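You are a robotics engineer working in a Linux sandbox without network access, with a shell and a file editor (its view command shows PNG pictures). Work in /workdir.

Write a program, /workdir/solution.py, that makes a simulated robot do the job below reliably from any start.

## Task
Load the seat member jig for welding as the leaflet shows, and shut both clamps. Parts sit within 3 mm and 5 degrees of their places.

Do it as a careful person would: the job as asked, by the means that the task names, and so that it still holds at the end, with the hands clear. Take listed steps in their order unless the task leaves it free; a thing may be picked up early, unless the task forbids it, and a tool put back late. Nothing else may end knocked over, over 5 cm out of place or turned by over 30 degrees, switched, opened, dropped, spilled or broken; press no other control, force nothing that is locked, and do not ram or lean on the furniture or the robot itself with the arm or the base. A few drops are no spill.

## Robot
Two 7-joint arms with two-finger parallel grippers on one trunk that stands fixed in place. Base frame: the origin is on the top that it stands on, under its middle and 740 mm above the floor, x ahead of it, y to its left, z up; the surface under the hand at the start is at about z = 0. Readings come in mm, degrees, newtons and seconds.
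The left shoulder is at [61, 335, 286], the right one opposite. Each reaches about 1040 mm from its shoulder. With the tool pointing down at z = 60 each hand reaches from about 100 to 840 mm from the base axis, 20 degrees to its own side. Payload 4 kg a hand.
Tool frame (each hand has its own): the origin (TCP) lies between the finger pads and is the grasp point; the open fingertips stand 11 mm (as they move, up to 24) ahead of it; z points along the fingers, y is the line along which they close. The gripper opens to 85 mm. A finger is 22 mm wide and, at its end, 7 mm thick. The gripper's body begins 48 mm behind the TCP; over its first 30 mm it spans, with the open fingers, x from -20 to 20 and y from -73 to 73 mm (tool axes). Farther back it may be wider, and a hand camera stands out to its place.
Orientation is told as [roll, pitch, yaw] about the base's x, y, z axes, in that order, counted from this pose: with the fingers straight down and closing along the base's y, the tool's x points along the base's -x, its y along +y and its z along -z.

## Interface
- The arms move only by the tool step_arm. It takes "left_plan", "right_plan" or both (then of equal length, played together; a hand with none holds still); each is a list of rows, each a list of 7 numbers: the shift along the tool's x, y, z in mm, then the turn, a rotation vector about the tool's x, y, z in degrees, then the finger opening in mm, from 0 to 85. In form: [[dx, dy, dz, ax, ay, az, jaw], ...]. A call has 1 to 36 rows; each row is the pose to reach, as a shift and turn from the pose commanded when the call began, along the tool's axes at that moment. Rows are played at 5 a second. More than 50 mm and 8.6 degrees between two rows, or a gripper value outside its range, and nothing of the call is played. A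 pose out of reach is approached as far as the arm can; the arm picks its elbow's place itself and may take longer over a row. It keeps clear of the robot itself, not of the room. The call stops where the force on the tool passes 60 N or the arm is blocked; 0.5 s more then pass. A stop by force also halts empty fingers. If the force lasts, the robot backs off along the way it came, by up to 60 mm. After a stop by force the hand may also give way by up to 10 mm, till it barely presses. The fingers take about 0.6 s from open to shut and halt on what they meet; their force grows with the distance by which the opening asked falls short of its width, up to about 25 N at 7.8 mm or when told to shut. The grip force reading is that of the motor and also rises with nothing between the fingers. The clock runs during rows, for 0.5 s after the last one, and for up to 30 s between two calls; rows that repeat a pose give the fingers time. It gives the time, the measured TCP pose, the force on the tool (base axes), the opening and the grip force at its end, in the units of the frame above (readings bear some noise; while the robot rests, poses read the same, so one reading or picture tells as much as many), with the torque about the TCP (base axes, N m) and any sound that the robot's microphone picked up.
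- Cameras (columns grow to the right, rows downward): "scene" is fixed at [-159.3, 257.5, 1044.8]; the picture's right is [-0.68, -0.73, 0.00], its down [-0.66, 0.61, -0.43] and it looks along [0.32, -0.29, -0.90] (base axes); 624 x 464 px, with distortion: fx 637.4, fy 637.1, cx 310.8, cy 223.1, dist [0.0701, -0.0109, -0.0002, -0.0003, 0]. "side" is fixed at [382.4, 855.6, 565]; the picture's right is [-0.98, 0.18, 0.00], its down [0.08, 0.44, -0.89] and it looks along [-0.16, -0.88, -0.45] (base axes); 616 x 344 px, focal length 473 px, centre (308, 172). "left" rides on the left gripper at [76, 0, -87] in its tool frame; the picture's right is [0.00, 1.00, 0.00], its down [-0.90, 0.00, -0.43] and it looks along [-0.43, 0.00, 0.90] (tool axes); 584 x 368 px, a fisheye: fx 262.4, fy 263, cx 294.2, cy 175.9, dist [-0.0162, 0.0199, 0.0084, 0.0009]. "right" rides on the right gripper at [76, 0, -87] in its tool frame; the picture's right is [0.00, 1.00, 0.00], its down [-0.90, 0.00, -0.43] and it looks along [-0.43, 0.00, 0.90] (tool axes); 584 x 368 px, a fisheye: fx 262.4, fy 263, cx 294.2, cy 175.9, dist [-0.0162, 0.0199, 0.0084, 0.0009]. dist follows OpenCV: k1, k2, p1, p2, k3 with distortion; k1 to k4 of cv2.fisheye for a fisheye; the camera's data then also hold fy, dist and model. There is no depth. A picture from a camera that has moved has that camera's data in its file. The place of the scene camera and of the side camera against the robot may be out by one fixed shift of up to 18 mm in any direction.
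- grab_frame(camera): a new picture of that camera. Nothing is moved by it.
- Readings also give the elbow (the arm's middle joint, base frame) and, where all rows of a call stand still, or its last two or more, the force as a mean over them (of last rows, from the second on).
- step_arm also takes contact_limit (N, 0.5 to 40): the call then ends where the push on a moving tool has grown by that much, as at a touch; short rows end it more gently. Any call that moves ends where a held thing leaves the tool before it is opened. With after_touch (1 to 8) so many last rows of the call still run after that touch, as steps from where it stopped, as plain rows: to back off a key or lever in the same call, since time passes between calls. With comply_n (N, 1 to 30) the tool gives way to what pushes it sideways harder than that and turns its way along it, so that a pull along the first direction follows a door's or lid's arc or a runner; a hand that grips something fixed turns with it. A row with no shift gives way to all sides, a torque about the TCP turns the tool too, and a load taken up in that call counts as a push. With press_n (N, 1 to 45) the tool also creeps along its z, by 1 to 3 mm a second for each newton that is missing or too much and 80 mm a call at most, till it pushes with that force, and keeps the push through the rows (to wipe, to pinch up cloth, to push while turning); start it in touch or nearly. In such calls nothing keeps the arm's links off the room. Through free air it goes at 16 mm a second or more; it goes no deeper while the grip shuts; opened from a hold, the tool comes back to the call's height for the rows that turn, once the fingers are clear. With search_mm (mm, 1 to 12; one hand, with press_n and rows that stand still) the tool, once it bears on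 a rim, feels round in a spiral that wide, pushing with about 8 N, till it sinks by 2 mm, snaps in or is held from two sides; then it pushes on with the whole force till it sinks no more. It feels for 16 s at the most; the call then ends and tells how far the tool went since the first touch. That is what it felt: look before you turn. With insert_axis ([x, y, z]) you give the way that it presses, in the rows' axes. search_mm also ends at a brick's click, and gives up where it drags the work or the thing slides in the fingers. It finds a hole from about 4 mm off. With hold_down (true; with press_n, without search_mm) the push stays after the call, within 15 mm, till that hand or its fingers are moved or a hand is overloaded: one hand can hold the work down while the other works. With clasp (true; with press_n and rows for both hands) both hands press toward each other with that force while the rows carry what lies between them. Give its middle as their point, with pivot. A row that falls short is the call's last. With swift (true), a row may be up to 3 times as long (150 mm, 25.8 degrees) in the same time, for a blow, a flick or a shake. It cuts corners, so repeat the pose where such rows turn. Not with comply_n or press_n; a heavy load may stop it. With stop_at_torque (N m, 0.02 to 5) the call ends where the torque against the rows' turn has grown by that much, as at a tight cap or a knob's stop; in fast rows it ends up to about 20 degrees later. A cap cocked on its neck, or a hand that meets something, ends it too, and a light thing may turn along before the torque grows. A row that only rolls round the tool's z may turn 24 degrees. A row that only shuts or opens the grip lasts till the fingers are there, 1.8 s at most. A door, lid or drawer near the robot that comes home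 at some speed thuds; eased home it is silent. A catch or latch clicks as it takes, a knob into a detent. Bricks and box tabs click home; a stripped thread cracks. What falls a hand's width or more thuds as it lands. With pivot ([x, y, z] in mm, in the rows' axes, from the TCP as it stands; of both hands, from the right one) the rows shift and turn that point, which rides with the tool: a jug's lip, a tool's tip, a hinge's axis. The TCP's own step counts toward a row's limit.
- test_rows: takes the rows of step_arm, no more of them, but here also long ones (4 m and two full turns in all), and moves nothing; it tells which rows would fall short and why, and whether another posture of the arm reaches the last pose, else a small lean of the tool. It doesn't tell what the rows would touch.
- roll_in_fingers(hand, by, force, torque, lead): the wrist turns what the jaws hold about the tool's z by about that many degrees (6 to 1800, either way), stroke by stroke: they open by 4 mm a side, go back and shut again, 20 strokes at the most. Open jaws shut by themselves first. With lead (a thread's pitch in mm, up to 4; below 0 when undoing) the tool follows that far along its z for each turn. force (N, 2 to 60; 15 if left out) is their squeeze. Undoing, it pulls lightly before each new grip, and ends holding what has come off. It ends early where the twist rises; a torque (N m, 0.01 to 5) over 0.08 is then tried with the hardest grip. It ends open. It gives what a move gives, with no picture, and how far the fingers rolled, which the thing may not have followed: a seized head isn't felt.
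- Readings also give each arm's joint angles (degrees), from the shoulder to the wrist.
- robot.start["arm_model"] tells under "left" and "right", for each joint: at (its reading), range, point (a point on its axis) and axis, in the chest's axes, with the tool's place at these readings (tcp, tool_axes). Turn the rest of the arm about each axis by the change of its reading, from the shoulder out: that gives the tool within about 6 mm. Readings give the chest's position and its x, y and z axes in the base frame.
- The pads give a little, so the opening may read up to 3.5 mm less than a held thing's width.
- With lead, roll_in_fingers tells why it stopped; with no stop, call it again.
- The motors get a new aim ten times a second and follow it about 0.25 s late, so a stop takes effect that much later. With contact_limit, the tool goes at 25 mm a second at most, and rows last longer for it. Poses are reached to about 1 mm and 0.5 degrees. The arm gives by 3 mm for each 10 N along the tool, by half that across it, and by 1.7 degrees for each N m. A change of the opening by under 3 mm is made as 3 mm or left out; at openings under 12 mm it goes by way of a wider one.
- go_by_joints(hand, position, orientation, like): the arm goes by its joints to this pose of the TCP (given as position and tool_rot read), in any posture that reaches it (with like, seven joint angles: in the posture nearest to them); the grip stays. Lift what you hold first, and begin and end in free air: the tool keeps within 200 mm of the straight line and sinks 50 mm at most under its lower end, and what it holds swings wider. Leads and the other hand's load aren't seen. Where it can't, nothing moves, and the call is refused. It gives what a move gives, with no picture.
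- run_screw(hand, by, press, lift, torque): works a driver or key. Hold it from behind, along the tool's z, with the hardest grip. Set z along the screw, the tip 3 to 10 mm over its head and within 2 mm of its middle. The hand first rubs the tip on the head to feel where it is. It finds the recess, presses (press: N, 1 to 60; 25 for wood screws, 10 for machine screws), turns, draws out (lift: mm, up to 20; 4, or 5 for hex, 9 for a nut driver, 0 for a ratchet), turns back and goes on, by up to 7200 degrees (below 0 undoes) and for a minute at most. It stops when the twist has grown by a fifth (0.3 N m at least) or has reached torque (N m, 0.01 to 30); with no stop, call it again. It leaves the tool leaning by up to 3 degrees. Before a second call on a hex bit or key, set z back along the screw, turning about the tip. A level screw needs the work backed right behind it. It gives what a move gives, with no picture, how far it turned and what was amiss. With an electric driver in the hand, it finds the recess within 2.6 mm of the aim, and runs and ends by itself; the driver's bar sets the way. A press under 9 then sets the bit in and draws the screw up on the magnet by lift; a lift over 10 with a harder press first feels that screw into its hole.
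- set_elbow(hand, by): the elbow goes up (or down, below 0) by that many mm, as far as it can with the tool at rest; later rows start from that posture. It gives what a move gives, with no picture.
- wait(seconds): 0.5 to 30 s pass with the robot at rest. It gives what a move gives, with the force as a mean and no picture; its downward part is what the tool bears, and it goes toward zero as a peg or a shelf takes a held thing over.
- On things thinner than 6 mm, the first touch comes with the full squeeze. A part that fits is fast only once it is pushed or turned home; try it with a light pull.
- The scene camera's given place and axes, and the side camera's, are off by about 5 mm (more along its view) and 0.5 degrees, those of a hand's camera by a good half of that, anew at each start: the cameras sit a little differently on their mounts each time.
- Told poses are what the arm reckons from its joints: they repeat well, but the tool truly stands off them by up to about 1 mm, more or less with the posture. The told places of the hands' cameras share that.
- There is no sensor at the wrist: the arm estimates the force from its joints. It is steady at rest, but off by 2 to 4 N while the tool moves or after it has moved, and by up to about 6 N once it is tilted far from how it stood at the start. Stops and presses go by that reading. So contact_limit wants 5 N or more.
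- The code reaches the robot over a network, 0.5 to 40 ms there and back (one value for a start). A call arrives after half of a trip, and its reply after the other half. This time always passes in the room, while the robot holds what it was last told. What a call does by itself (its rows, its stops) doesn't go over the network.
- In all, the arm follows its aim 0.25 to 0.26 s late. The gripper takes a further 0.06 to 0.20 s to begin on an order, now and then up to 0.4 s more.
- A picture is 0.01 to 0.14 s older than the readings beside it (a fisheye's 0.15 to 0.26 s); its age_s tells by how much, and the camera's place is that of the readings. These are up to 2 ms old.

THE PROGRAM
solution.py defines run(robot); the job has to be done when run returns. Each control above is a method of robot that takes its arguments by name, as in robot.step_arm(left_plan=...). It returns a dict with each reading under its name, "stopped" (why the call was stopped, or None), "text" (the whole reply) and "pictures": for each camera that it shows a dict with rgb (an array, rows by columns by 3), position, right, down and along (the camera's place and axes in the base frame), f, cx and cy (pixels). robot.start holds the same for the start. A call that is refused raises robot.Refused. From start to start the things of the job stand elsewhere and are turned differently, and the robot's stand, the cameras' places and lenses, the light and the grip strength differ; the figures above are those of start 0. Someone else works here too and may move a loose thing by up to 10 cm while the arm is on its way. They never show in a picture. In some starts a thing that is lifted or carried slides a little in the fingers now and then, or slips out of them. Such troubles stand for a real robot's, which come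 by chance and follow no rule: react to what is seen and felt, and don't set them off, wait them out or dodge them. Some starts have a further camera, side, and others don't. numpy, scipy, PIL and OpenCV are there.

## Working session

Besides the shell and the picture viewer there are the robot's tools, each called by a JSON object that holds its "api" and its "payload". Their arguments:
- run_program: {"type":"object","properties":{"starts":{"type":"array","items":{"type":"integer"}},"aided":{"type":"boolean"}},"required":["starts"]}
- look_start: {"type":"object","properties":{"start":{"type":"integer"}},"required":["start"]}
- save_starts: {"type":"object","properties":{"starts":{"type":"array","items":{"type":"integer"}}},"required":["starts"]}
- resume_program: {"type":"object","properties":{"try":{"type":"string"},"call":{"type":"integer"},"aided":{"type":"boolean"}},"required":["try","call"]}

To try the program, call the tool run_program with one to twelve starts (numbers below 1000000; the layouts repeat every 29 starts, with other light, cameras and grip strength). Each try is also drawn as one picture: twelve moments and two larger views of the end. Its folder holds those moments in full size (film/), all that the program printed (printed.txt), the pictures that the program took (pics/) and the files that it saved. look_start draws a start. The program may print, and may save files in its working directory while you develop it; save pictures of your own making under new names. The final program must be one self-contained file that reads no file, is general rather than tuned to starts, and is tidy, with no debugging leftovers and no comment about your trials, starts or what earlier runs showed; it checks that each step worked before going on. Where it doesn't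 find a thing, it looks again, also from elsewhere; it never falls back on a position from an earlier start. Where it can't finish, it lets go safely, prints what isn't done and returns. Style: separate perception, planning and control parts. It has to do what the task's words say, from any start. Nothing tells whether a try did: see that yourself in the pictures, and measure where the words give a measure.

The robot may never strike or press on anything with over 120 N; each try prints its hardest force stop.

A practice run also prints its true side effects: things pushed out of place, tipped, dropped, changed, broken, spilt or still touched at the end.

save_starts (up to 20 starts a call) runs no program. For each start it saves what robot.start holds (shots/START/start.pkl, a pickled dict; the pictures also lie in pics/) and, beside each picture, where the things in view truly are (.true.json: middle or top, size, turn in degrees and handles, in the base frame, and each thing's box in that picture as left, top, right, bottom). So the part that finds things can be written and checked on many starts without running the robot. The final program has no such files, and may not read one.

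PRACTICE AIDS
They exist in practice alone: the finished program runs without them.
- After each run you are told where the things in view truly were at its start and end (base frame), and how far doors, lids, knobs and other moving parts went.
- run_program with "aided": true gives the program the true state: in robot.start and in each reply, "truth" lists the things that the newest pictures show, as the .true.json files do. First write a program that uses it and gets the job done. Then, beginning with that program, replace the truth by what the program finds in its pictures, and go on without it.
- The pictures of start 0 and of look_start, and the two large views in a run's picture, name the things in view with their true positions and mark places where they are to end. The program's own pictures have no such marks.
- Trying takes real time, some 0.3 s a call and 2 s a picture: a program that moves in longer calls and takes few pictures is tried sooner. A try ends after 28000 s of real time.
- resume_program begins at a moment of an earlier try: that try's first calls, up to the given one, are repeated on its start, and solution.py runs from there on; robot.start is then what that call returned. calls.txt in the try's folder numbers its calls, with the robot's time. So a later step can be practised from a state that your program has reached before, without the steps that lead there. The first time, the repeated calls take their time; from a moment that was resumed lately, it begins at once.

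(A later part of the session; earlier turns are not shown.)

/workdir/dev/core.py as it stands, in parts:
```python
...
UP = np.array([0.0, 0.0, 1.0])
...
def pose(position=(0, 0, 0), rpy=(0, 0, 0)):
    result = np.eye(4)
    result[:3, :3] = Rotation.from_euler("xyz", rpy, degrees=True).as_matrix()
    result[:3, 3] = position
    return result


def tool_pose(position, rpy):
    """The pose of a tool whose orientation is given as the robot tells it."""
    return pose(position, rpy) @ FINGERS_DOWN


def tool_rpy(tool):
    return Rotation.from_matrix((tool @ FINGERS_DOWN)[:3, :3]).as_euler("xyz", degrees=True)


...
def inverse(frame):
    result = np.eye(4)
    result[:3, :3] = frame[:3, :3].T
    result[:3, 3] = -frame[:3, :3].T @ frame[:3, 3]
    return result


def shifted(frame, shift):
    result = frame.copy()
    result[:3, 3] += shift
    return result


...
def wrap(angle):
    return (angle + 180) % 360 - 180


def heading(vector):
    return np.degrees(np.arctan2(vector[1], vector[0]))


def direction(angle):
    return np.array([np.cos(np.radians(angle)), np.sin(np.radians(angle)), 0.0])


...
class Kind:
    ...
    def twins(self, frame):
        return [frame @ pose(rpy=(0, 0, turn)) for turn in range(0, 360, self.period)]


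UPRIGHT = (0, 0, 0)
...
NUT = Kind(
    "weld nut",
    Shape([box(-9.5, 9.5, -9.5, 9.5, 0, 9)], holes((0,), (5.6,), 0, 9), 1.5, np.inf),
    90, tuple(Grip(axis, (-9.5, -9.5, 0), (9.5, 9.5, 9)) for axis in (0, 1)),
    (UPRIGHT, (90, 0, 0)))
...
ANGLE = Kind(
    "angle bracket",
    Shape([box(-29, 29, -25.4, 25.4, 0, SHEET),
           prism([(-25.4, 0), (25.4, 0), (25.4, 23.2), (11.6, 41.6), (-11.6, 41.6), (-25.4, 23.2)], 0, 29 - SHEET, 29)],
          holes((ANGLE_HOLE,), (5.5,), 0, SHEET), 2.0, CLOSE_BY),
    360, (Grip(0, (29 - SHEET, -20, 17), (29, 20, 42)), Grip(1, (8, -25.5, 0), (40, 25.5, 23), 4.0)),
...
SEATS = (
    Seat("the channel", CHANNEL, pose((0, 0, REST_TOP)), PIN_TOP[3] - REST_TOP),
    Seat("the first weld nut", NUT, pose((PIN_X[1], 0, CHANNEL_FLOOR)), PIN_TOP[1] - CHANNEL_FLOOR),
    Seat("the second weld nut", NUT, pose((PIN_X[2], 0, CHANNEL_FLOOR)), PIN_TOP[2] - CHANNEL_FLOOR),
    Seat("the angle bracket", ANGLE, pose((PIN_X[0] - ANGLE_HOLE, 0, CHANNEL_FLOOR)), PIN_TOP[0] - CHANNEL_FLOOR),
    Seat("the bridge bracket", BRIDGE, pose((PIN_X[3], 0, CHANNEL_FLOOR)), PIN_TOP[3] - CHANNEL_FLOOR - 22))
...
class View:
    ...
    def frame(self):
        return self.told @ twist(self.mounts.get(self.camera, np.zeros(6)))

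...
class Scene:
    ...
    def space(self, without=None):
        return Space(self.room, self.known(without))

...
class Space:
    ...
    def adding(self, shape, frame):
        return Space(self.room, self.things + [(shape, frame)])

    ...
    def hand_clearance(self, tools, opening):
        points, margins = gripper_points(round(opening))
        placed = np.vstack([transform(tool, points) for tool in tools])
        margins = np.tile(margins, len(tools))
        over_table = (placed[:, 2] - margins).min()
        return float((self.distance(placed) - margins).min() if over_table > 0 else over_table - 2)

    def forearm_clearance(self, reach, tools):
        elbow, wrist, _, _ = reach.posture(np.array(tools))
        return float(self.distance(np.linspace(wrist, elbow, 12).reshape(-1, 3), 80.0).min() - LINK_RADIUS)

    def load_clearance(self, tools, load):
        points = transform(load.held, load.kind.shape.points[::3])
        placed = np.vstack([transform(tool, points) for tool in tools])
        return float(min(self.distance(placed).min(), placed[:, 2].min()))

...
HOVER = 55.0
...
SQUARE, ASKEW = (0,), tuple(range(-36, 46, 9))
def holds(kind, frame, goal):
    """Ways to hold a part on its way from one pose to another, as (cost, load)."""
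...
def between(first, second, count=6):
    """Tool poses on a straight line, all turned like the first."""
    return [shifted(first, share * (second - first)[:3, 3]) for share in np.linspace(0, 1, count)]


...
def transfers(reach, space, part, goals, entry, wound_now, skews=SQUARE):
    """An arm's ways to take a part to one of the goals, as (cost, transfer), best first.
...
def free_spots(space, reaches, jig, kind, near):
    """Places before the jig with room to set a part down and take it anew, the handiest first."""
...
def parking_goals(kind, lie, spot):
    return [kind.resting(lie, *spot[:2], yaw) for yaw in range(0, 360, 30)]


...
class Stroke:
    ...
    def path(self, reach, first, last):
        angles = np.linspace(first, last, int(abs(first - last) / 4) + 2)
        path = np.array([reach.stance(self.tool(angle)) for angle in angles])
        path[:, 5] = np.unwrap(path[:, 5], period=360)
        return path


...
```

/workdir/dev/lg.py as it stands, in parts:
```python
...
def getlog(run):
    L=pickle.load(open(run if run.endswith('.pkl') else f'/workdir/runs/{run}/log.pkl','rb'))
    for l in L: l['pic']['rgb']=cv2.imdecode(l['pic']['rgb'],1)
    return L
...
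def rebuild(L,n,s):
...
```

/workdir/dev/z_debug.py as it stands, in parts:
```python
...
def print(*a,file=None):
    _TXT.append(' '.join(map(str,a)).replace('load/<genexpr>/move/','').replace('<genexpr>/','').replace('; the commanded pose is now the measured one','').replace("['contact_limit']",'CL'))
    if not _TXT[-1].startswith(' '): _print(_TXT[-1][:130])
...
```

```bash
cd /workdir && ls runs | tail -15; cat dev/t14.py; cat dev/util.py; cat runs/014_*0/debug.txt 2>/dev/null | head -5; ls runs/014*
```

```text
013_start2
013_start4
013_start7
014_start0
014_start19
014_start2
014_start20
014_start21
014_start22
014_start23
014_start24
014_start25
014_start26
014_start27
014_start28
import sys;sys.path.insert(0,'dev')
from lg import *
L=getlog('012_start7');sc,R=rebuild(L,20,7);part=[p for p in sc.loose if p.kind is NUT][0]
sc.seated[SEATS[1]]=sc.jig@SEATS[1].place
r=R['left'];sp=sc.space(part);t=time.time()
c,tr=next(transfers(r,sp,part,NUT.twins(sc.jig@SEATS[2].place),SEATS[2].entry,0))
a,b=r.stance(tr.lifted),r.stance(tr.above);a[2]=b[2]=150
for s in np.linspace(a,b,8):
    T=tools_along(s[None]);print(s,*[np.round(x) for x in r.posture(T)],sp.hand_clearance(T,19),sp.forearm_clearance(r,T))
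print(r.can_follow(np.array([a,b])))
a=r.stance(tr.lifted);print(a,r.posture(tools_along(a[None])),r.posture(tr.lifted[None]))
import pickle,cv2,numpy as np,json,glob
def project(p,X):
    X=np.asarray(X,float); d=X-np.asarray(p['position'])
    x=d@np.asarray(p['right']);y=d@np.asarray(p['down']);z=d@np.asarray(p['along'])
    m=p.get('model');k=p.get('dist');fy=p.get('fy',p['f'])
    if m=='fisheye':
        r=np.hypot(x,y)+1e-9;t=np.arctan2(r,z);t2=t*t
        s=t*(1+t2*(k[0]+t2*(k[1]+t2*(k[2]+t2*k[3]))))/r;a=x*s;b=y*s
    else:
        z=np.maximum(z,1e-3);a=x/z;b=y/z
        if m=='radial':
            r2=a*a+b*b;s=1+r2*(k[0]+r2*(k[1]+r2*k[4]))
            a,b=a*s+2*k[2]*a*b+k[3]*(r2+2*a*a),b*s+k[2]*(r2+2*b*b)+2*k[3]*a*b
    return np.stack([p['f']*a+p['cx'],fy*b+p['cy']],-1)
def warp(p,o,u,v,w,h,res):
    a,b=np.meshgrid((np.arange(int(w/res))+.5)*res-w/2,(np.arange(int(h/res))+.5)*res-h/2)
    X=np.array(o,float)+a[...,None]*np.array(u,float)+b[...,None]*np.array(v,float)
    uv=project(p,X).astype(np.float32)
    return cv2.remap(np.ascontiguousarray(p['rgb'][:,:,::-1]),uv[...,0],uv[...,1],cv2.INTER_CUBIC)
def truth(s):
    th={}
    for f in sorted(glob.glob(f'/workdir/shots/{s}/pics/*.true.json')):
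        for t in json.load(open(f))['things']: th[(t['name'],tuple(t['centre']))]=t
    return list(th.values())
def start(s): return pickle.load(open(f'/workdir/shots/{s}/start.pkl','rb'))
def tile(ims,n):
    H=max(i.shape[0] for i in ims);W=max(i.shape[1] for i in ims)
    ims=[np.pad(i,((0,H-i.shape[0]),(0,W-i.shape[1]),(0,0))) for i in ims]
    while len(ims)%n: ims.append(ims[0]*0)
    return np.vstack([np.hstack(ims[i:i+n]) for i in range(0,len(ims),n)])
def grid(im,w,h,res,x0=0,y0=0,step=10,flip=True):
    im=im.copy();ov=im.copy()
    for x in np.arange(np.ceil((x0-w/2)/step)*step,x0+w/2,step):
        c=int(round((x-x0+w/2)/res-.5));cv2.line(ov,(c,0),(c,im.shape[0]),(255,255,255),1)
        if x%(2*step)==0: cv2.putText(im,str(int(x)),(c-12,12),0,.4,(0,255,255),1);cv2.putText(ov,str(int(x)),(c-12,12),0,.4,(0,255,255),1)
    for y in np.arange(np.ceil((y0-h/2)/step)*step,y0+h/2,step):
        r=int(round((h/2-(y-y0))/res-.5));cv2.line(ov,(0,r),(im.shape[1],r),(255,255,255),1)
        if y%(2*step)==0: cv2.putText(im,str(int(y)),(0,r+4),0,.4,(0,255,255),1);cv2.putText(ov,str(int(y)),(0,r+4),0,.4,(0,255,255),1)
    return cv2.addWeighted(im,.8,ov,.2,0)
def gam(im,g=.65): return (255*(im/255.)**g).astype(np.uint8)
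  #14 loose: [('chann', (0, 0, 0), [-70.0, -117.0], 0.62), ('bridg', (0, 0, 0), [108.0, -209.0], 0.6), ('angle', (0, 0, 0), [-316.0, -16.0], 0.64), ('weld ', (0, 0, 0), [-299.0, -153.0], 0.66), ('weld ', (0, 0, 0), [-250.0, 7.0], 0.52)]
  #15 confirm channel [-0.3  1.1  0.   0.   0.   0. ] 0.8
  t=103 do/take/line_to/_pl right CL [169.6  20.4  23.9] [  0.1   0.  -88.9] F [ 0.2 -1.2  0.5] w 80.1 
  #16 gripped channel [ 0.  -0.1  0.2  0.   0.  -0. ] true-est [-0.5 -0.7 -0.3] tilt 0 support 0.83
  #17 held channel change [ 0.1 -0.1  5.3  0.  -0.4 -0.1] support 0.57 true-est [-0.4  0.2 -1.5] tilt 0
runs/014_start0:
calls.txt
debug.txt
film
film.png
log.pkl
pics
printed.txt
solution.py

runs/014_start19:
calls.txt
debug.txt
film
film.png
log.pkl
pics
printed.txt
solution.py

runs/014_start2:
calls.txt
debug.txt
film
film.png
log.pkl
pics
printed.txt
solution.py

runs/014_start20:
calls.txt
debug.txt
film
film.png
log.pkl
pics
printed.txt
solution.py

runs/014_start21:
calls.txt
debug.txt
film
film.png
log.pkl
pics
printed.txt
solution.py

runs/014_start22:
calls.txt
debug.txt
film
film.png
log.pkl
pics
printed.txt
solution.py

runs/014_start23:
calls.txt
debug.txt
film
film.png
log.pkl
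pics
printed.txt
solution.py

runs/014_start24:
calls.txt
debug.txt
film
film.png
log.pkl
pics
printed.txt
solution.py

runs/014_start25:
calls.txt
debug.txt
film
film.png
log.pkl
pics
printed.txt
solution.py

runs/014_start26:
calls.txt
debug.txt
film
film.png
log.pkl
pics
printed.txt
solution.py

runs/014_start27:
calls.txt
debug.txt
film
film.png
log.pkl
pics
printed.txt
solution.py

runs/014_start28:
calls.txt
debug.txt
film
film.png
log.pkl
pics
printed.txt
solution.py
```

```bash
cd /workdir && cat runs/014_start0/debug.txt | cut -c1-220; python - <<'E'
import sys;sys.path.insert(0,'dev')
from lg import *
L=getlog('014_start0')
for n,l in enumerate(L): print(n,l['cam'],l['tag'],None if l['tool'] is None else l['tool'][:3,3].round())
E
```

```text
  #14 loose: [('chann', (0, 0, 0), [-70.0, -117.0], 0.62), ('bridg', (0, 0, 0), [108.0, -209.0], 0.6), ('angle', (0, 0, 0), [-316.0, -16.0], 0.64), ('weld ', (0, 0, 0), [-299.0, -153.0], 0.66), ('weld ', (0, 0, 0), [-250
  #15 confirm channel [-0.3  1.1  0.   0.   0.   0. ] 0.8
  t=103 do/take/line_to/_pl right CL [169.6  20.4  23.9] [  0.1   0.  -88.9] F [ 0.2 -1.2  0.5] w 80.1 
  #16 gripped channel [ 0.  -0.1  0.2  0.   0.  -0. ] true-est [-0.5 -0.7 -0.3] tilt 0 support 0.83
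  #17 held channel change [ 0.1 -0.1  5.3  0.  -0.4 -0.1] support 0.57 true-est [-0.4  0.2 -1.5] tilt 0
  t=120 do/deliver/lower/line_to/_pl right CL [285.7 -50.3 114.8] [  0.    0.  -90.4] F [-0.8  0.  -4.7] w 57.9 
  t=124 do/deliver/lower/line_to/_pl right CL [285.8 -49.8  66.3] [  0.    0.  -90.3] F [-2.2 -1.8  6.2] w 57.9 
  #18 held channel change [ 0.2  0.1  0.1  0.  -0.2  0. ] support 0.72 true-est [-0.9 -0.1 -1.3] tilt 0
  #19 seated channel 0.67 TRUE true-est [-0.7 -0.   0.2] tilt 0
  #20 confirm weld nut [ 0.9 -0.2  0.   0.   0.   0.8] 0.47
  t=142 do/take/line_to/_pl right CL [132.8 249.7  27. ] [  0.2  -6.2 121.6] F [-0.5 -0.6  0.4] w 40.8 
  #21 gripped weld nut [ 0.1  0.2  0.   0.  -0.   0. ] true-est [-1.2 -1.6  0.5] tilt 0 support 0.6
  #22 held weld nut change [ 0.6 -0.   4.5  0.  -0.1  0. ] support 0.81 true-est [-1.  -0.5  0.2] tilt 0
  t=155 do/deliver/lower/line_to/_pl right CL [284.7 -14.2  94. ] [ 0.  -6.1 90. ] F [ 0.1 -2.5 -0.4] w 18.9 
  t=158 do/deliver/lower/line_to/_pl right CL [285.3 -13.6  70.2] [ 0.  -6.1 90. ] F [-0.2 -1.4  1.3] w 18.9 
  #23 held weld nut change [-0.   0.  -0.1 -0.  -0.1  0.1] support 0.8 true-est [-0.7 -0.1 -0.2] tilt 0
  #24 seated weld nut 0.73 TRUE true-est [-0.7 -0.  -0.2] tilt 0
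the second weld nut couldn't be loaded
Not done: loading the second weld nut, loading the angle bracket, loading the bridge bracket, shutting the red clamp, shutting the yellow clamp
cpu 29
0 scene do/find_jig None
1 left do/find_jig [462. 403. 318.]
2 right do/find_jig [376. -32. 380.]
3 left do/survey/<genexpr>/look_at [323. 221. 323.]
4 left do/survey/<genexpr>/look_at [123. 220. 323.]
5 left do/survey/calibrate [273. -67. 200.]
6 left do/survey/calibrate [275. -33. 200.]
7 left do/survey/calibrate [305. -47. 200.]
8 right do/survey/<genexpr>/look_at [103. -49. 322.]
9 right do/survey/<genexpr>/look_at [ 122. -269.  322.]
10 right do/survey/<genexpr>/look_at [ 312. -270.  322.]
11 right do/survey/<genexpr>/look_at [283. -19. 323.]
12 right do/survey/calibrate [275. -33. 200.]
13 right do/survey/calibrate [273. -66. 200.]
14 right do/survey/calibrate [304. -56. 200.]
15 right do/load/<genexpr>/move/take [168.  21.  80.]
16 right do/load/<genexpr>/move/take [169.  21.  24.]
17 right do/load/<genexpr>/move/deliver/check_load [285. -50. 128.]
18 right do/load/<genexpr>/move/deliver/lower/check_load [286. -50.  66.]
19 right do/load [286. -50. 138.]
20 right do/load/<genexpr>/move/take [136. 244.  82.]
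21 right do/load/<genexpr>/move/take [133. 250.  27.]
22 right do/load/<genexpr>/move/deliver/check_load [284. -14.  97.]
23 right do/load/<genexpr>/move/deliver/lower/check_load [285. -14.  70.]
24 right do/load [285. -14. 118.]
```

View /workdir/start0/pics/000_scene.png

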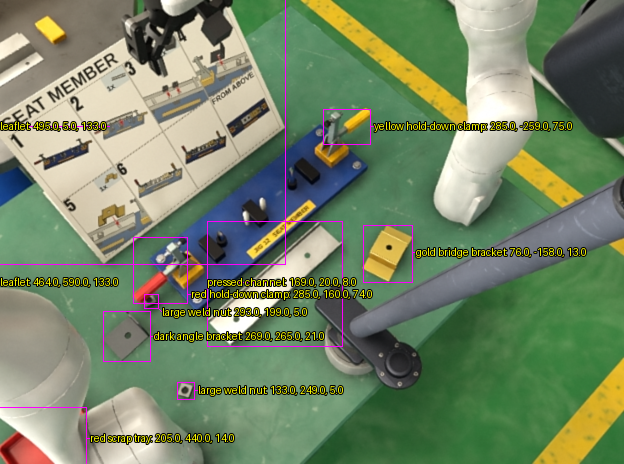

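```bash
cd /workdir && cat > dev/t26.py <<'E'
import sys;sys.path.insert(0,'dev')
from lg import *
L=getlog('014_start0');sc,R=rebuild(L,24,0)
sc.seated[SEATS[1]]=sc.jig@SEATS[1].place
part=[p for p in sc.loose if p.kind is NUT][0]
print(part.middle,heading(part.frame[:3,0]))
H=sc.room.heights
im=cv2.applyColorMap(np.uint8(np.clip(H,0,255)),cv2.COLORMAP_JET)
cv2.imwrite('pics/a.png',cv2.resize(im[110:310,40:200].transpose(1,0,2)[::-1,::-1],None,fx=5,fy=5,interpolation=cv2.INTER_NEAREST))
for rem in (0,1):
    if rem: sc.loose=[p for p in sc.loose if p.kind is not ANGLE]
    sp=sc.space(part)
    spots=free_spots(sp,list(R.values()),sc.jig,NUT,part.middle)[:3]
    for h,r in R.items():
        for name,goals,entry,sk in [('seat',NUT.twins(sc.jig@SEATS[2].place),SEATS[2].entry,SQUARE)]+[('park',parking_goals(NUT,UPRIGHT,s),0,ASKEW) for s in spots]:
            t=time.time();o=list(itertools.islice(transfers(r,sp,part,goals,entry,0,sk),2))
            print(rem,h,name,[(round(c,1),tool_rpy(x.pick).round(),x.gap) for c,x in o],round(time.time()-t,1))
E
python dev/t26.py
```

```text
[292.33 200.05   4.5 ] 74.38819518827287
0 left seat [] 0.2
0 left park [] 1.1
0 left park [] 1.1
0 left park [] 1.1
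0 right seat [] 0.2
0 right park [] 2.2
0 right park [] 2.2
0 right park [] 2.2
1 left seat [] 0.2
1 left park [] 1.1
1 left park [] 1.2
1 left park [] 1.1
1 right seat [] 0.2
1 right park [(np.float64(28.2), array([  -0.,   54., -178.]), np.float64(35.94139670273192)), (np.float64(28.2), array([  -0.,   54., -178.]), np.float64(35.94139670273192))] 2.2
1 right park [(np.float64(28.2), array([  -0.,   54., -178.]), np.float64(35.94139670273192)), (np.float64(32.4), array([  -0.,   54., -178.]), np.float64(35.94139670273192))] 2.3
1 right park [(np.float64(30.3), array([  -0.,   54., -178.]), np.float64(35.94139670273192))] 2.3
```

View /workdir/pics/a.png

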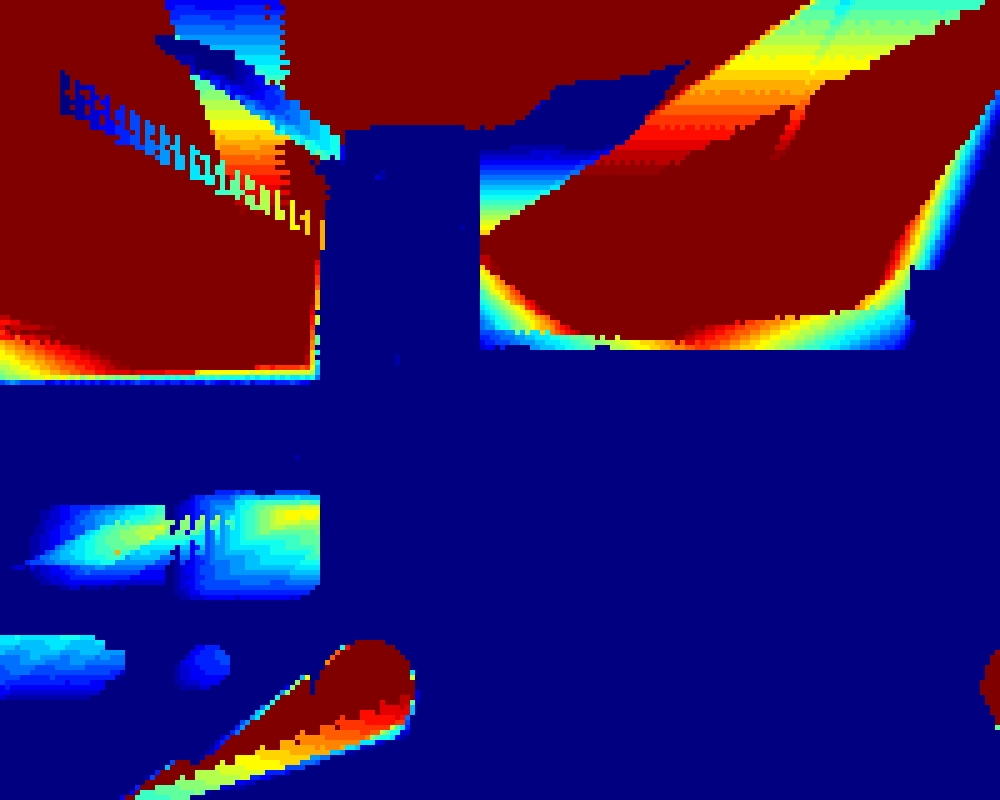

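```bash
cd /workdir && cat > dev/t27.py <<'E'
import sys;sys.path.insert(0,'dev')
from lg import *
L=getlog('014_start0');sc,R=rebuild(L,24,0)
sc.seated[SEATS[1]]=sc.jig@SEATS[1].place
part=[p for p in sc.loose if p.kind is NUT][0]
sp=sc.space(part)
res=[]
for yaw in range(0,360,9):
  for tilt in range(-54,55,6):
    for sh in (-6,0,6):
      T=tool_pose((0,0,0),(0,tilt,yaw))
      tip=part.middle*(1,1,0)+sh*direction(yaw)+UP*(2+11*abs(np.sin(np.radians(tilt))))
      T[:3,3]=tip-24*T[:3,2]
      sk=wrap(4*(yaw-74.4))/4;w=19*abs(direction(sk)).sum()
      spare={h:r.spare(T) for h,r in R.items()}
      if max(spare.values())<1: continue
      c=sp.hand_clearance([T],w+12)
      if c>-6:
        fa={h:r for h,r in ((h,sp.forearm_clearance(r,[T])) for h,r in R.items())}
        res.append((round(c,1),yaw,tilt,sh,round(sk),{h[0]:(round(spare[h]),round(fa[h])) for h in R}))
for r in sorted(res,key=lambda r:-r[0])[:50]: print(r)
E
python dev/t27.py
```

```text
(3.2, 117, 24, 6, 43, {'l': (-16, 28), 'r': (20, 28)})
(3.2, 297, -24, -6, 43, {'l': (-16, 28), 'r': (28, 28)})
(2.8, 18, 30, 6, 34, {'l': (-4, 1), 'r': (16, 1)})
(2.7, 117, 30, 0, 43, {'l': (-19, 12), 'r': (19, 28)})
(2.4, 18, 24, 6, 34, {'l': (-2, 23), 'r': (19, 21)})
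(2.3, 18, 30, 0, 34, {'l': (-4, 4), 'r': (17, 4)})
(2.2, 117, 36, -6, 43, {'l': (-20, 2), 'r': (10, 28)})
(2.1, 288, -18, -6, 34, {'l': (-9, 28), 'r': (33, 28)})
(2.0, 117, 30, 6, 43, {'l': (-19, 8), 'r': (18, 28)})
(1.8, 108, 24, 0, 34, {'l': (-12, 28), 'r': (14, 28)})
(1.8, 117, 18, 6, 43, {'l': (-12, 28), 'r': (22, 28)})
(1.8, 288, -24, 0, 34, {'l': (-12, 28), 'r': (24, 28)})
(1.8, 297, -18, -6, 43, {'l': (-12, 28), 'r': (37, 28)})
(1.6, 99, 24, 0, 25, {'l': (-8, 28), 'r': (8, 28)})
(1.6, 108, 30, -6, 34, {'l': (-13, 21), 'r': (14, 28)})
(1.6, 279, -24, 0, 25, {'l': (-8, 28), 'r': (20, 28)})
(1.6, 288, -30, 6, 34, {'l': (-13, 21), 'r': (14, 28)})
(1.5, 9, 24, 6, 25, {'l': (-4, 6), 'r': (24, 6)})
(1.5, 117, 24, 0, 43, {'l': (-15, 28), 'r': (20, 28)})
(1.5, 297, -24, 0, 43, {'l': (-15, 28), 'r': (29, 28)})
(1.3, 18, 18, 6, 34, {'l': (1, 28), 'r': (20, 28)})
(1.3, 18, 24, 0, 34, {'l': (-2, 25), 'r': (19, 24)})
(1.2, 18, 30, -6, 34, {'l': (-4, 7), 'r': (19, 7)})
(1.2, 99, 30, -6, 25, {'l': (-8, 27), 'r': (8, 28)})
(1.2, 189, 54, 6, 25, {'l': (-11, -24), 'r': (11, 28)})
(1.2, 279, -30, 6, 25, {'l': (-8, 27), 'r': (8, 28)})
(1.1, 117, 30, -6, 43, {'l': (-18, 17), 'r': (20, 28)})
(1.1, 297, -30, 6, 43, {'l': (-18, 17), 'r': (20, 28)})
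(1.0, 108, 18, 6, 34, {'l': (-9, 28), 'r': (15, 28)})
(0.9, 9, 18, 6, 25, {'l': (-2, 26), 'r': (26, 26)})
(0.8, 9, 24, 0, 25, {'l': (-4, 8), 'r': (24, 8)})
(0.8, 27, 24, 0, 43, {'l': (0, 28), 'r': (13, 28)})
(0.8, 207, -24, 0, 43, {'l': (20, 28), 'r': (23, 28)})
(0.7, 99, 24, -6, 25, {'l': (-8, 28), 'r': (8, 28)})
(0.7, 126, 24, 6, -38, {'l': (-20, 28), 'r': (26, 28)})
(0.7, 279, -24, 6, 25, {'l': (-8, 28), 'r': (21, 28)})
(0.7, 279, -18, 0, 25, {'l': (-9, 28), 'r': (31, 28)})
(0.7, 279, -12, -6, 25, {'l': (-10, 28), 'r': (41, 28)})
(0.7, 306, -24, -6, -38, {'l': (-20, 28), 'r': (33, 28)})
(0.6, 9, -42, -6, 25, {'l': (-16, 28), 'r': (37, 28)})
(0.6, 189, 42, 6, 25, {'l': (-16, 28), 'r': (26, 28)})
(0.5, 99, 18, 0, 25, {'l': (-6, 28), 'r': (8, 28)})
(0.5, 108, 24, 6, 34, {'l': (-12, 28), 'r': (14, 28)})
(0.5, 288, -24, -6, 34, {'l': (-12, 28), 'r': (23, 28)})
(0.4, 27, 30, -6, 43, {'l': (-3, 28), 'r': (12, 23)})
(0.4, 90, 18, 0, 16, {'l': (-3, 28), 'r': (1, 28)})
(0.4, 90, 24, -6, 16, {'l': (-4, 28), 'r': (1, 28)})
(0.4, 126, 18, 6, -38, {'l': (-15, 28), 'r': (28, 28)})
(0.4, 270, -24, 6, 16, {'l': (-10, 28), 'r': (18, 28)})
(0.4, 270, -18, 0, 16, {'l': (-16, 28), 'r': (29, 28)})
```

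```bash
cd /workdir && cat > dev/t27.py <<'E'
import sys;sys.path.insert(0,'dev')
from lg import *
L=getlog('014_start0');sc,R=rebuild(L,24,0)
sc.seated[SEATS[1]]=sc.jig@SEATS[1].place
part=[p for p in sc.loose if p.kind is NUT][0]
space=sc.space(part);with_part=space.adding(NUT.shape,part.frame)
middle=pose(part.middle);res=[]
for cost,load in holds(NUT,part.frame,part.frame):
  for skew in ASKEW:
    pick=middle@pose(rpy=(0,0,skew))@inverse(middle)@part.frame@inverse(load.held)
    spare={h[0]:round(r.spare(pick)) for h,r in R.items()}
    if max(spare.values())<1: continue
    w=19*abs(direction(skew)).sum()
    c=with_part.hand_clearance([pick],w+12)
    if c<-2: continue
    hover=shifted(pick,-HOVER*pick[:3,2]);lifting=between(pick,shifted(hover,5*UP))
    res.append((round(c,1),tool_rpy(pick).round(),round(pick[2,3]),skew,spare,'shut',round(space.hand_clearance(lifting,w),1),'appr',round(with_part.hand_clearance(between(pick,hover),w+12),1),'load',round(space.load_clearance(lifting[1:],load),1),'fa',[round(space.forearm_clearance(r,[pick])) for r in R.values()]))
for r in sorted(res,key=lambda r:-min(r[0],r[6],r[8]))[:30]: print(*r)
E
python dev/t27.py
```

```text
0.3 [  -0.  -42. -151.] 27 45 {'l': 31, 'r': -90} shut -1.9 appr 0.0 load 9.2 fa [17, -9]
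1.8 [  0.  36. 110.] 28 36 {'l': -15, 'r': 3} shut -2.5 appr 1.8 load 0.8 fa [4, 28]
1.8 [  0.  36. 119.] 28 45 {'l': -22, 'r': 13} shut -2.7 appr 1.8 load 0.8 fa [2, 28]
1.8 [  0.  30. 101.] 28 27 {'l': -10, 'r': 10} shut -3.2 appr 1.8 load -1.5 fa [26, 28]
1.6 [  0.  30. 110.] 28 36 {'l': -14, 'r': 16} shut -3.3 appr 1.6 load -1.4 fa [20, 28]
1.6 [ -0. -30. -70.] 28 36 {'l': -14, 'r': 16} shut -3.3 appr -3.2 load -1.4 fa [20, 28]
0.2 [ 0. 36. 20.] 28 36 {'l': -5, 'r': 5} shut -3.4 appr 0.1 load 9.9 fa [0, -12]
-1.8 [ -0.  48. 173.] 26 9 {'l': -30, 'r': 25} shut -3.7 appr -2.2 load 8.4 fa [-9, 0]
0.3 [  0.  30. 119.] 28 45 {'l': -19, 'r': 21} shut -3.8 appr 0.3 load -2.0 fa [19, 28]
0.3 [ -0. -30. -61.] 28 45 {'l': -19, 'r': 22} shut -3.8 appr -0.9 load -2.0 fa [19, 28]
-2.0 [ -0.  54. 173.] 25 9 {'l': -25, 'r': 21} shut -3.9 appr -2.2 load 7.5 fa [-64, 0]
1.0 [  0.  24. 101.] 29 27 {'l': -9, 'r': 10} shut -3.9 appr 1.0 load -3.5 fa [28, 28]
1.0 [ -0. -24. -79.] 29 27 {'l': -9, 'r': 22} shut -3.9 appr 1.0 load -3.5 fa [28, 28]
-0.0 [ 0. 30. 92.] 28 18 {'l': -5, 'r': 3} shut -4.1 appr -0.0 load -1.5 fa [28, 28]
-0.0 [ -0. -30. -88.] 28 18 {'l': -5, 'r': 3} shut -4.1 appr -2.5 load -1.5 fa [28, 28]
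1.2 [ 0. 30. 20.] 28 36 {'l': -4, 'r': 17} shut -4.2 appr 1.2 load 7.3 fa [13, 11]
0.4 [  -0.  -36. -151.] 28 45 {'l': 27, 'r': -90} shut -4.3 appr 0.4 load 9.8 fa [28, 1]
0.6 [ 0. 24. 92.] 29 18 {'l': -5, 'r': 3} shut -4.3 appr 0.6 load -3.4 fa [28, 28]
0.2 [  0.  24. 110.] 29 36 {'l': -12, 'r': 16} shut -4.3 appr 0.2 load -4.7 fa [28, 28]
0.6 [ -0. -24. -88.] 29 18 {'l': -7, 'r': 19} shut -4.3 appr 0.6 load -3.4 fa [28, 28]
0.2 [ -0. -24. -70.] 29 36 {'l': -12, 'r': 26} shut -4.3 appr 0.2 load -4.7 fa [28, 28]
-1.9 [  -0.  -36. -142.] 28 -36 {'l': 23, 'r': -90} shut -4.3 appr -1.9 load 7.9 fa [15, 15]
-0.3 [ 0. 18. 92.] 28 18 {'l': -4, 'r': 3} shut -4.5 appr -0.3 load -6.0 fa [28, 28]
0.4 [ -0. -18. -88.] 28 18 {'l': -17, 'r': 30} shut -4.5 appr 0.4 load -6.0 fa [28, 28]
1.8 [ -0. -30. -79.] 28 27 {'l': -10, 'r': 10} shut -4.5 appr -4.5 load -1.5 fa [26, 28]
-1.0 [ -0.   0. -97.] 26 9 {'l': 1, 'r': 42} shut -4.6 appr -1.0 load -7.0 fa [28, 28]
-1.1 [ -0.  -6. -97.] 27 9 {'l': 0, 'r': 51} shut -4.6 appr -1.1 load -6.4 fa [28, 28]
-1.4 [  0. -30. -52.] 28 -36 {'l': -24, 'r': 29} shut -4.7 appr -1.4 load -1.4 fa [28, 28]
-1.4 [ -0.  30. 128.] 28 -36 {'l': -24, 'r': 26} shut -4.7 appr -1.4 load -1.4 fa [28, 28]
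0.2 [ -0. -12. -88.] 28 18 {'l': -2, 'r': 41} shut -4.7 appr 0.2 load -6.5 fa [28, 28]
```

```bash
cd /workdir && grep -h -i "leaves\|left the\|left its\|thud" runs/01[234]_*/debug.txt runs/012_*/printed.txt 2>/dev/null | cut -c1-260 | head -50; echo; grep -l -i "left the fingers\|stopped on its way\|lifting the" runs/01[1234]_*/printed.txt
```

```text
  t=179 deliver/go/travel/_pl right [] [230.4  52.4  99.5] [  0.2   0.2 -20.4] F [1.1 0.8 1.5] w 0.0 stopped in row 5 (right hand): the held thing left the tool
the right hand was stopped on its way: stopped in row 5 (right hand): the held thing left the tool
  t=329 deliver/go/travel/_pl left [] [ 172.6 -130.   100. ] [  0.2  -4.3 119.7] F [-0.5  0.4  0.2] w 32.8 stopped in row 14 (left hand): the held thing left the tool
the left hand was stopped on its way: stopped in row 14 (left hand): the held thing left the tool
  t=289 shut/swing/pull/_pl left CL [571.6 552.6 145.5] [   0.1   -2.1 -134.8] F [-0.1  1.  -0.8] w 0.0 stopped in row 5 (left hand): the held thing left the tool heard: click
  t=332 shut/swing/pull/_pl right CL [284.3 196.2 144.9] [  0.   -2.2 -89.7] F [ 1.   0.5 -0.4] w 0.0 stopped in row 5 (right hand): the held thing left the tool heard: click
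  t=372 shut/swing/pull/_pl left CL [ 284.1 -202.7  142.2] [-0.1 -2.7 89.8] F [-1.  -0.6  0.6] w 0.0 stopped in row 6 (left hand): the held thing left the tool heard: click
  t=383 shut/swing/pull/_pl left CL [578.1 555.6 142.2] [   0.1   -2.8 -135.4] F [1.1 0.8 1. ] w 0.0 stopped in row 6 (left hand): the held thing left the tool heard: click
  t=358 do/shut/swing/pull/_pl right CL [285.3 208.6 139.4] [  0.1  -1.1 -90.1] F [ 1.7 -1.2 -0.2] w 0.0 stopped in row 2 (right hand): the held thing left the tool heard: click
  t=394 do/shut/swing/pull/_pl left CL [ 285.5 -203.2  141.5] [-0.2 -2.7 89.8] F [-1.  -0.7  0.5] w 0.0 stopped in row 6 (left hand): the held thing left the tool heard: click
  t=370 do/shut/swing/pull/_pl left CL [581.9 558.8 139.6] [   0.2   -1.3 -135. ] F [-1.   0.3  0.5] w 0.0 stopped in row 3 (left hand): the held thing left the tool heard: click
  t=82 do/deliver/go/travel/_pl left [] [512.9 324.1 196.4] [   0.     0.2 -138.2] F [ 1.3  0.1 -1.2] w 0.0 stopped in row 8 (left hand): the held thing left the tool heard: thud
the left hand was stopped on its way: stopped in row 8 (left hand): the held thing left the tool
  t=292 do/deliver/go/travel/_pl left [] [518.1 437.  101.6] [ -0.2   0.5 144.4] F [ 0.2  0.5 -0.8] w 0.0 stopped in row 8 (left hand): the held thing left the tool
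the left hand was stopped on its way: stopped in row 8 (left hand): the held thing left the tool
  t=346 do/shut/swing/pull/_pl left CL [573.5 554.  144.2] [   0.1   -2.2 -135. ] F [0.4 1.  0. ] w 0.0 stopped in row 4 (left hand): the held thing left the tool heard: click
  t=90 do/deliver/go/travel/_pl left [] [563.3 294.4 101.7] [-0.2  0.  99.6] F [ 0.  -1.   0.6] w 0.0 stopped in row 6 (left hand): the held thing left the tool
the left hand was stopped on its way: stopped in row 6 (left hand): the held thing left the tool
  t=391 do/shut/swing/pull/_pl left CL [580.9 560.9 139.4] [  -0.1   -1.8 -134.7] F [-0.7 -1.1 -0.4] w 0.0 stopped in row 2 (left hand): the held thing left the tool heard: click
  t=118 do/deliver/go/travel/_pl left [] [ 176.5 -105.1  210.7] [ 0.   0.1 89.8] F [ 0.5 -1.4  1.5] w 41.6 stopped in row 8 (left hand): the held thing left the tool heard: thud
the left hand was stopped on its way: stopped in row 8 (left hand): the held thing left the tool
  t=80 do/deliver/go/travel/_pl left [] [512.2 325.3 205.8] [  -0.1   -0.1 -133.5] F [ 1.1 -1.3 -0.1] w 0.0 stopped in row 10 (left hand): the held thing left the tool heard: thud
the left hand was stopped on its way: stopped in row 10 (left hand): the held thing left the tool
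  t=277 do/shut/swing/pull/_pl right CL [286.1 263.2 137.1] [   0.4    3.  -134.8] F [-1.  -0.6  0.8] w 0.0 stopped in row 3 (right hand): the held thing left the tool heard: click
  t=297 do/deliver/go/travel/_pl right [] [216.7 119.3  91.6] [ -0.1  -0.3 135.2] F [-0.4  0.4 -0.5] w 0.0 stopped in row 10 (right hand): the held thing left the tool
the right hand was stopped on its way: stopped in row 10 (right hand): the held thing left the tool
  t=246 load/<genexpr>/move/deliver/go/travel left [] [322.  127.3  96.6] [  0.   15.1 109. ] F [-1.5 -0.4 -0.1] w 23.2 stopped in row 4 (left hand): the held thing left the tool; the commanded pose is now the measured one
the left hand was stopped on its way: stopped in row 4 (left hand): the held thing left the tool; the commanded pose is now the measured one
  t=444 shut/swing/pull left ['contact_limit'] [295.9 275.  145. ] [   0.    0. -135.] F [ 1.  -0.1 -1.5] w 0.0 stopped in row 4 (left hand): the held thing left the tool; the commanded pose is now the measured one heard: click
  t=450 shut/swing/pull left ['contact_limit'] [ 283.5 -203.7  142. ] [-0.1 -2.6 89.8] F [-0.3 -0.6  0.3] w 0.0 stopped in row 6 (left hand): the held thing left the tool; the commanded pose is now the measured one heard: click
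  t=352 shut/swing/pull left ['contact_limit'] [573.9 553.2 144.1] [   0.    -2.3 -135. ] F [0.5 1.5 0.4] w 0.0 stopped in row 4 (left hand): the held thing left the tool; the commanded pose is now the measured one heard: click

runs/011_start13/printed.txt
runs/011_start2/printed.txt
runs/012_start3/printed.txt
runs/012_start5/printed.txt
runs/013_start10/printed.txt
runs/014_start20/printed.txt
runs/014_start22/printed.txt
runs/014_start23/printed.txt
runs/014_start24/printed.txt
runs/014_start25/printed.txt
runs/014_start28/printed.txt
```

```bash
cd /workdir && python - <<'E'
import sys,glob,pickle,numpy as np
for r in sorted(glob.glob('runs/01[34]_*')):
    L=pickle.load(open(r+'/log.pkl','rb'))
    if L[-1]['jig'] is None: continue
    J=L[-1]['jig'];yaw=np.degrees(np.arctan2(J[1,0],J[0,0]))
    hist={}
    for n,l in enumerate(L):
        for t in l['truth'] or []:
            if any(k in t['name'] for k in ('nut','angle','bridge','channel')):
                p=J[:3,:3].T@(np.array(t['centre'])-J[:3,3])
                if abs(p[1])<4 and 40<p[2]<62 and ('nut' not in t['name'] or p[2]<45):
                    key=t['name'].split()[1][:4]+str(int(round(p[0]/20)))
                    y=t.get('yaw',t.get('turn'));y=round(((y-yaw)+45)%90-45)
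                    h=hist.setdefault(key,[])
                    if not h or h[-1][1]!=y: h.append((n,y))
    print(r[5:],{k:v for k,v in hist.items()})
print(t)
E
```

```text
013_start1 {'chan0': [(19, 0)], 'weld-2': [(23, 0)], 'weld0': [(27, 0)], 'angl-5': [(31, 0)], 'brid4': [(35, 0)]}
013_start10 {'chan0': [(18, 0)], 'weld-2': [(22, 0)], 'weld0': [(34, 0)], 'angl-5': [(38, 0)]}
013_start11 {'chan0': [(15, 0)], 'weld-2': [(19, 0)], 'weld0': [(23, 0)], 'angl-5': [(27, 0)], 'brid4': [(31, 0)]}
013_start12 {'chan0': [(21, 0)], 'weld-2': [(25, 0)], 'weld0': [(29, 0)], 'angl-5': [(33, 0)], 'brid4': [(37, 0)]}
013_start14 {'chan0': [(18, 0)], 'weld-2': [(22, 0)], 'weld0': [(26, -1)], 'angl-5': [(30, 0)], 'brid4': [(44, 0)]}
013_start15 {'chan0': [(18, 0)], 'weld-2': [(22, 0)], 'weld0': [(26, 0), (36, -1)], 'angl-5': [(30, 0)], 'brid4': [(43, 0)]}
013_start16 {'chan0': [(18, 0)], 'weld-2': [(22, 0)], 'weld0': [(26, 0)], 'angl-5': [(35, 0)], 'brid4': [(40, 0)]}
013_start17 {'chan0': [(15, 0)], 'weld-2': [(19, 0)], 'weld0': [(23, 0)], 'angl-5': [(27, 0)], 'brid4': [(53, 0)]}
013_start18 {'chan0': [(15, 0)], 'weld-2': [(19, 0), (31, -1)], 'weld0': [(23, 0)], 'angl-5': [(27, 0)], 'brid4': [(40, 0)]}
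013_start2 {'chan0': [(15, 0)], 'weld-2': [(19, 0)], 'weld0': [(23, 0)], 'angl-5': [(27, 0)], 'brid4': [(32, 0), (38, -1)]}
013_start4 {'chan0': [(18, 0)], 'weld-2': [(22, 0)], 'weld0': [(26, 0)], 'angl-5': [(30, 0)], 'brid4': [(34, 0)]}
013_start7 {'chan0': [(15, 0)], 'weld-2': [(19, 0)], 'weld0': [(23, 0)], 'angl-5': [(27, 0)], 'brid4': [(31, 0)]}
014_start0 {'chan0': [(18, 0)], 'weld-2': [(23, 0)]}
014_start19 {'chan0': [(18, 0)], 'weld-2': [(23, 0)], 'weld0': [(28, -1), (29, 0)], 'angl-5': [(33, 1)], 'brid4': [(41, 0)]}
014_start2 {'chan0': [(18, 0)], 'weld-2': [(23, 0)], 'weld0': [(28, 0)], 'angl-5': [(33, 0)], 'brid4': [(41, 0)]}
014_start20 {'chan0': [(19, 0)], 'weld-2': [(24, 0)], 'weld0': [(29, 0)], 'angl-5': [(38, 0)]}
014_start21 {'chan0': [(18, 0)], 'weld-2': [(23, 0)]}
014_start22 {'chan0': [(15, 0)], 'weld-2': [(20, 0)], 'weld0': [(25, 0)], 'angl-5': [(30, 0)], 'brid4': [(39, 0)]}
014_start23 {'chan0': [(19, 0)], 'weld-2': [(24, -1)], 'weld0': [(29, 1)], 'angl-5': [(34, 0)], 'brid4': [(43, 0)]}
014_start24 {'chan0': [(22, 0)], 'weld-2': [(27, 0), (43, 4)], 'weld0': [(32, 0)], 'angl-5': [(37, 0), (38, -1), (43, 0)], 'brid4': [(43, 0)]}
014_start25 {'chan0': [(19, 0)], 'weld-2': [(24, -1), (25, 0), (40, -1)], 'weld0': [(29, 0), (40, -1)], 'angl-5': [(34, 0)], 'brid4': [(40, 0)]}
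014_start26 {'chan0': [(15, 0)], 'weld-2': [(20, 0)], 'weld0': [(25, 0)], 'angl-5': [(30, 0)], 'brid4': [(35, 0)]}
014_start27 {'chan0': [(15, 0)], 'weld-2': [(20, 0)], 'weld0': [(25, 0), (26, 1)], 'angl-5': [(30, 0)], 'brid4': [(37, 0)]}
014_start28 {'chan0': [(18, 0)], 'weld-2': [(23, 0)]}
{'name': 'leaflet', 'centre': [464.0, 640.0, 133.0], 'size': [420.0, 193.0, 265.0], 'yaw': -90.0, 'tilt': 0, 'foot_top_z': [0.0, 265.0]}
```

```bash
cd /workdir && for s in 24 25 2; do echo == $s; grep -n -B6 -A6 "rub" runs/014_start$s/debug.txt | cut -c1-230; done
```

```text
== 24
49-  t=321 do/take/line_to/_pl left CL [ 193.5 -390.5   36.6] [ 0.1  5.9 66.3] F [-0.2  2.5  0.8] w 73.6 
50-  #40 gripped bridge bracket [-0.4 -0.2 -0.1  0.  -0.  -0.2] true-est [ 1.1 -0.7  1.1] tilt 0 support 0.77
51-  #41 held bridge bracket change [-1.  -0.1  2.4  0.   3.9 -0.1] support 0.72 true-est [ 0.4 -0.1  0.7] tilt 5
52-  t=337 do/deliver/lower/line_to/_pl left CL [ 284.7 -169.4  103. ] [ 0.2  2.1 90.1] F [ 0.6  0.  -1.8] w 50.8 
53-  t=340 do/deliver/lower/line_to/_pl left CL [ 285.1 -170.3   90.3] [-0.1  2.2 90.4] F [ 0.4 -1.1 -0.6] w 50.8 stopped in row 9 (left hand): the force on the tool changed by as much as was asked; the commanded pose now li
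54-  #42 held bridge bracket change [ 0.1 -0.2  0.3 -0.  -0.1 -0.1] support 0.75 true-est [ 1.2 -0.4  1. ] tilt 1
55:  t=346 do/deliver/lower/rub/_pl left [] [ 285.  -169.3   89.1] [-0.2  2.3 90.3] F [ 1.3 -0.8 -0.7] w 50.8 
56-  t=348 do/deliver/lower/line_to/_pl left CL [ 285.2 -170.2   78. ] [ 0.2  1.8 90.4] F [1.  0.6 4.4] w 50.8 
57-  #43 held bridge bracket change [-0.1 -0.1 -0.1  0.   0.3  0.2] support 0.75 true-est [ 0.  -0.5  1.2] tilt 1
58-  #44 seated bridge bracket 0.73 TRUE true-est [ 1.4 -0.5  0.1] tilt 0
59-  t=372 do/shut/swing/pull/line_to/_pl right CL [284.  148.1  70.6] [  0.  -20.1 -89.8] F [-0.1 -1.  -1.4] w 41.9 
60-  t=378 do/shut/swing/pull/_pl right CL [285.3 120.2 137.3] [  0.4  -6.6 -89.9] F [ 3.5  6.7 -1.4] w 15.8 
61-  SHORT do/shut/swing/pull right [284.1 115.2 135.9] [ -0.   -7.4 -89.9] [5.3 0.9] [ -95.8  -44.4 -141.1   81.5  -23.5   68.5   47.2] ["right joints allow a turn about the tool's z of: [250.0, -140.0]"]
== 25
43-  t=252 do/take/line_to/_pl left CL [661.  597.9  26.4] [  -0.1    0.  -152. ] F [ 0.1 -0.2  0.3] w 70.9 
44-  #37 gripped bridge bracket [ 0.   0.2  0.1  0.   0.  -0. ] true-est [-0.1  0.9  0.7] tilt 0 support 0.81
45-  #38 held bridge bracket change [-0.1 -1.  -1.1  0.2 -0.  -0.1] support 0.81 true-est [ 0.4 -1.  -0.9] tilt 0
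46-  t=270 do/deliver/lower/line_to/_pl left CL [486.2 464.1  88.9] [  0.    0.  134.9] F [ 1.3 -0.8 -1.6] w 47.9 
47-  t=272 do/deliver/lower/line_to/_pl left CL [486.3 464.7  77.7] [ -0.1   0.4 134.9] F [ 0.1  0.1 -0.5] w 47.9 stopped in row 8 (left hand): the force on the tool changed by as much as was asked; the commanded pose now li
48-  #39 held bridge bracket change [-0.   0.2  0.4 -0.3  0.5 -0. ] support 0.84 true-est [ 0.1 -0.8 -0.4] tilt 1
49:  t=279 do/deliver/lower/rub/_pl left [] [486.  464.6  76.4] [  0.2   0.3 134.5] F [-1.2  0.9 -1.9] w 47.9 
50-  t=281 do/deliver/lower/line_to/_pl left CL [485.8 464.6  64.7] [ -0.1   0.  134.5] F [-4.5 -0.3  4.7] w 47.9 
51-  #40 held bridge bracket change [-0.3 -0.1 -0.1  0.2 -0.1 -0. ] support 0.82 true-est [-0.3 -1.1 -0.5] tilt 1
52-  #41 seated bridge bracket 0.79 TRUE true-est [-0.8 -0.7  0. ] tilt 0
53-  t=322 do/shut/swing/pull/line_to/_pl right CL [260.5 238.9  71.1] [  -0.3   20.  -135.1] F [-0.3 -0.2  1.3] w 42.5 
54-  t=327 do/shut/swing/pull/_pl right CL [281.2 260.3 139.4] [   0.     6.8 -134.9] F [-4.6 -5.7  0.4] w 15.8 
55-  t=329 do/shut/swing/pull/_pl right CL [296.5 274.9 148.8] [  -0.3    6.  -135.1] F [ 7.1  9.2 -1.8] w 15.8 
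== 2
44-  t=248 do/take/line_to/_pl left CL [674.  595.3  27.5] [  0.   41.9 -68.9] F [-0.4 -2.7  1.8] w 70.6 
45-  #38 gripped bridge bracket [ 0.1 -0.  -0.1 -0.   0.   0. ] true-est [-1.   1.6  1. ] tilt 0 support 0.87
46-  #39 held bridge bracket change [ 0.   0.1 -0.5  0.3  0.5 -0. ] support 0.88 true-est [-1.6  0.8  0.4] tilt 0
47-  t=265 do/deliver/lower/line_to/_pl left CL [491.  459.3  91.9] [  0.   41.5 -45. ] F [ 0.3 -1.1  0.9] w 48.0 
48-  t=268 do/deliver/lower/line_to/_pl left CL [490.6 459.6  79.7] [  0.3  41.7 -44.7] F [ 0.7 -2.2  0.3] w 48.0 stopped in row 9 (left hand): the force on the tool changed by as much as was asked; the commanded pose now li
49-  #40 held bridge bracket change [-0.5 -0.1  0.2 -0.   1.5  0.1] support 0.83 true-est [-1.   1.3  0.2] tilt 2
50:  t=274 do/deliver/lower/rub/_pl left [] [491.3 459.5  78.5] [  0.6  41.5 -44.7] F [ 0.  -1.4  0.2] w 48.0 
51-  t=276 do/deliver/lower/line_to/_pl left CL [491.  459.1  67.4] [  0.2  41.4 -45.1] F [ 0.1 -2.1  9.6] w 48.0 
52-  #41 held bridge bracket change [ 0.1  0.2  0.3  0.1 -0.5 -0.3] support 0.69 true-est [-1.4  0.8  1. ] tilt 2
53-  #42 seated bridge bracket 0.52 TRUE true-est [-1.4  1.1  0. ] tilt 0
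54-  #43 seated bridge bracket 0.79 TRUE true-est [-1.4  1.1  0. ] tilt 0
55-  #44 loose: []
56-  t=326 do/shut/swing/pull/line_to/_pl right CL [261.  238.8  70.3] [  -0.1   19.9 -135. ] F [ 0.  -0.7 -0.8] w 41.7 
```

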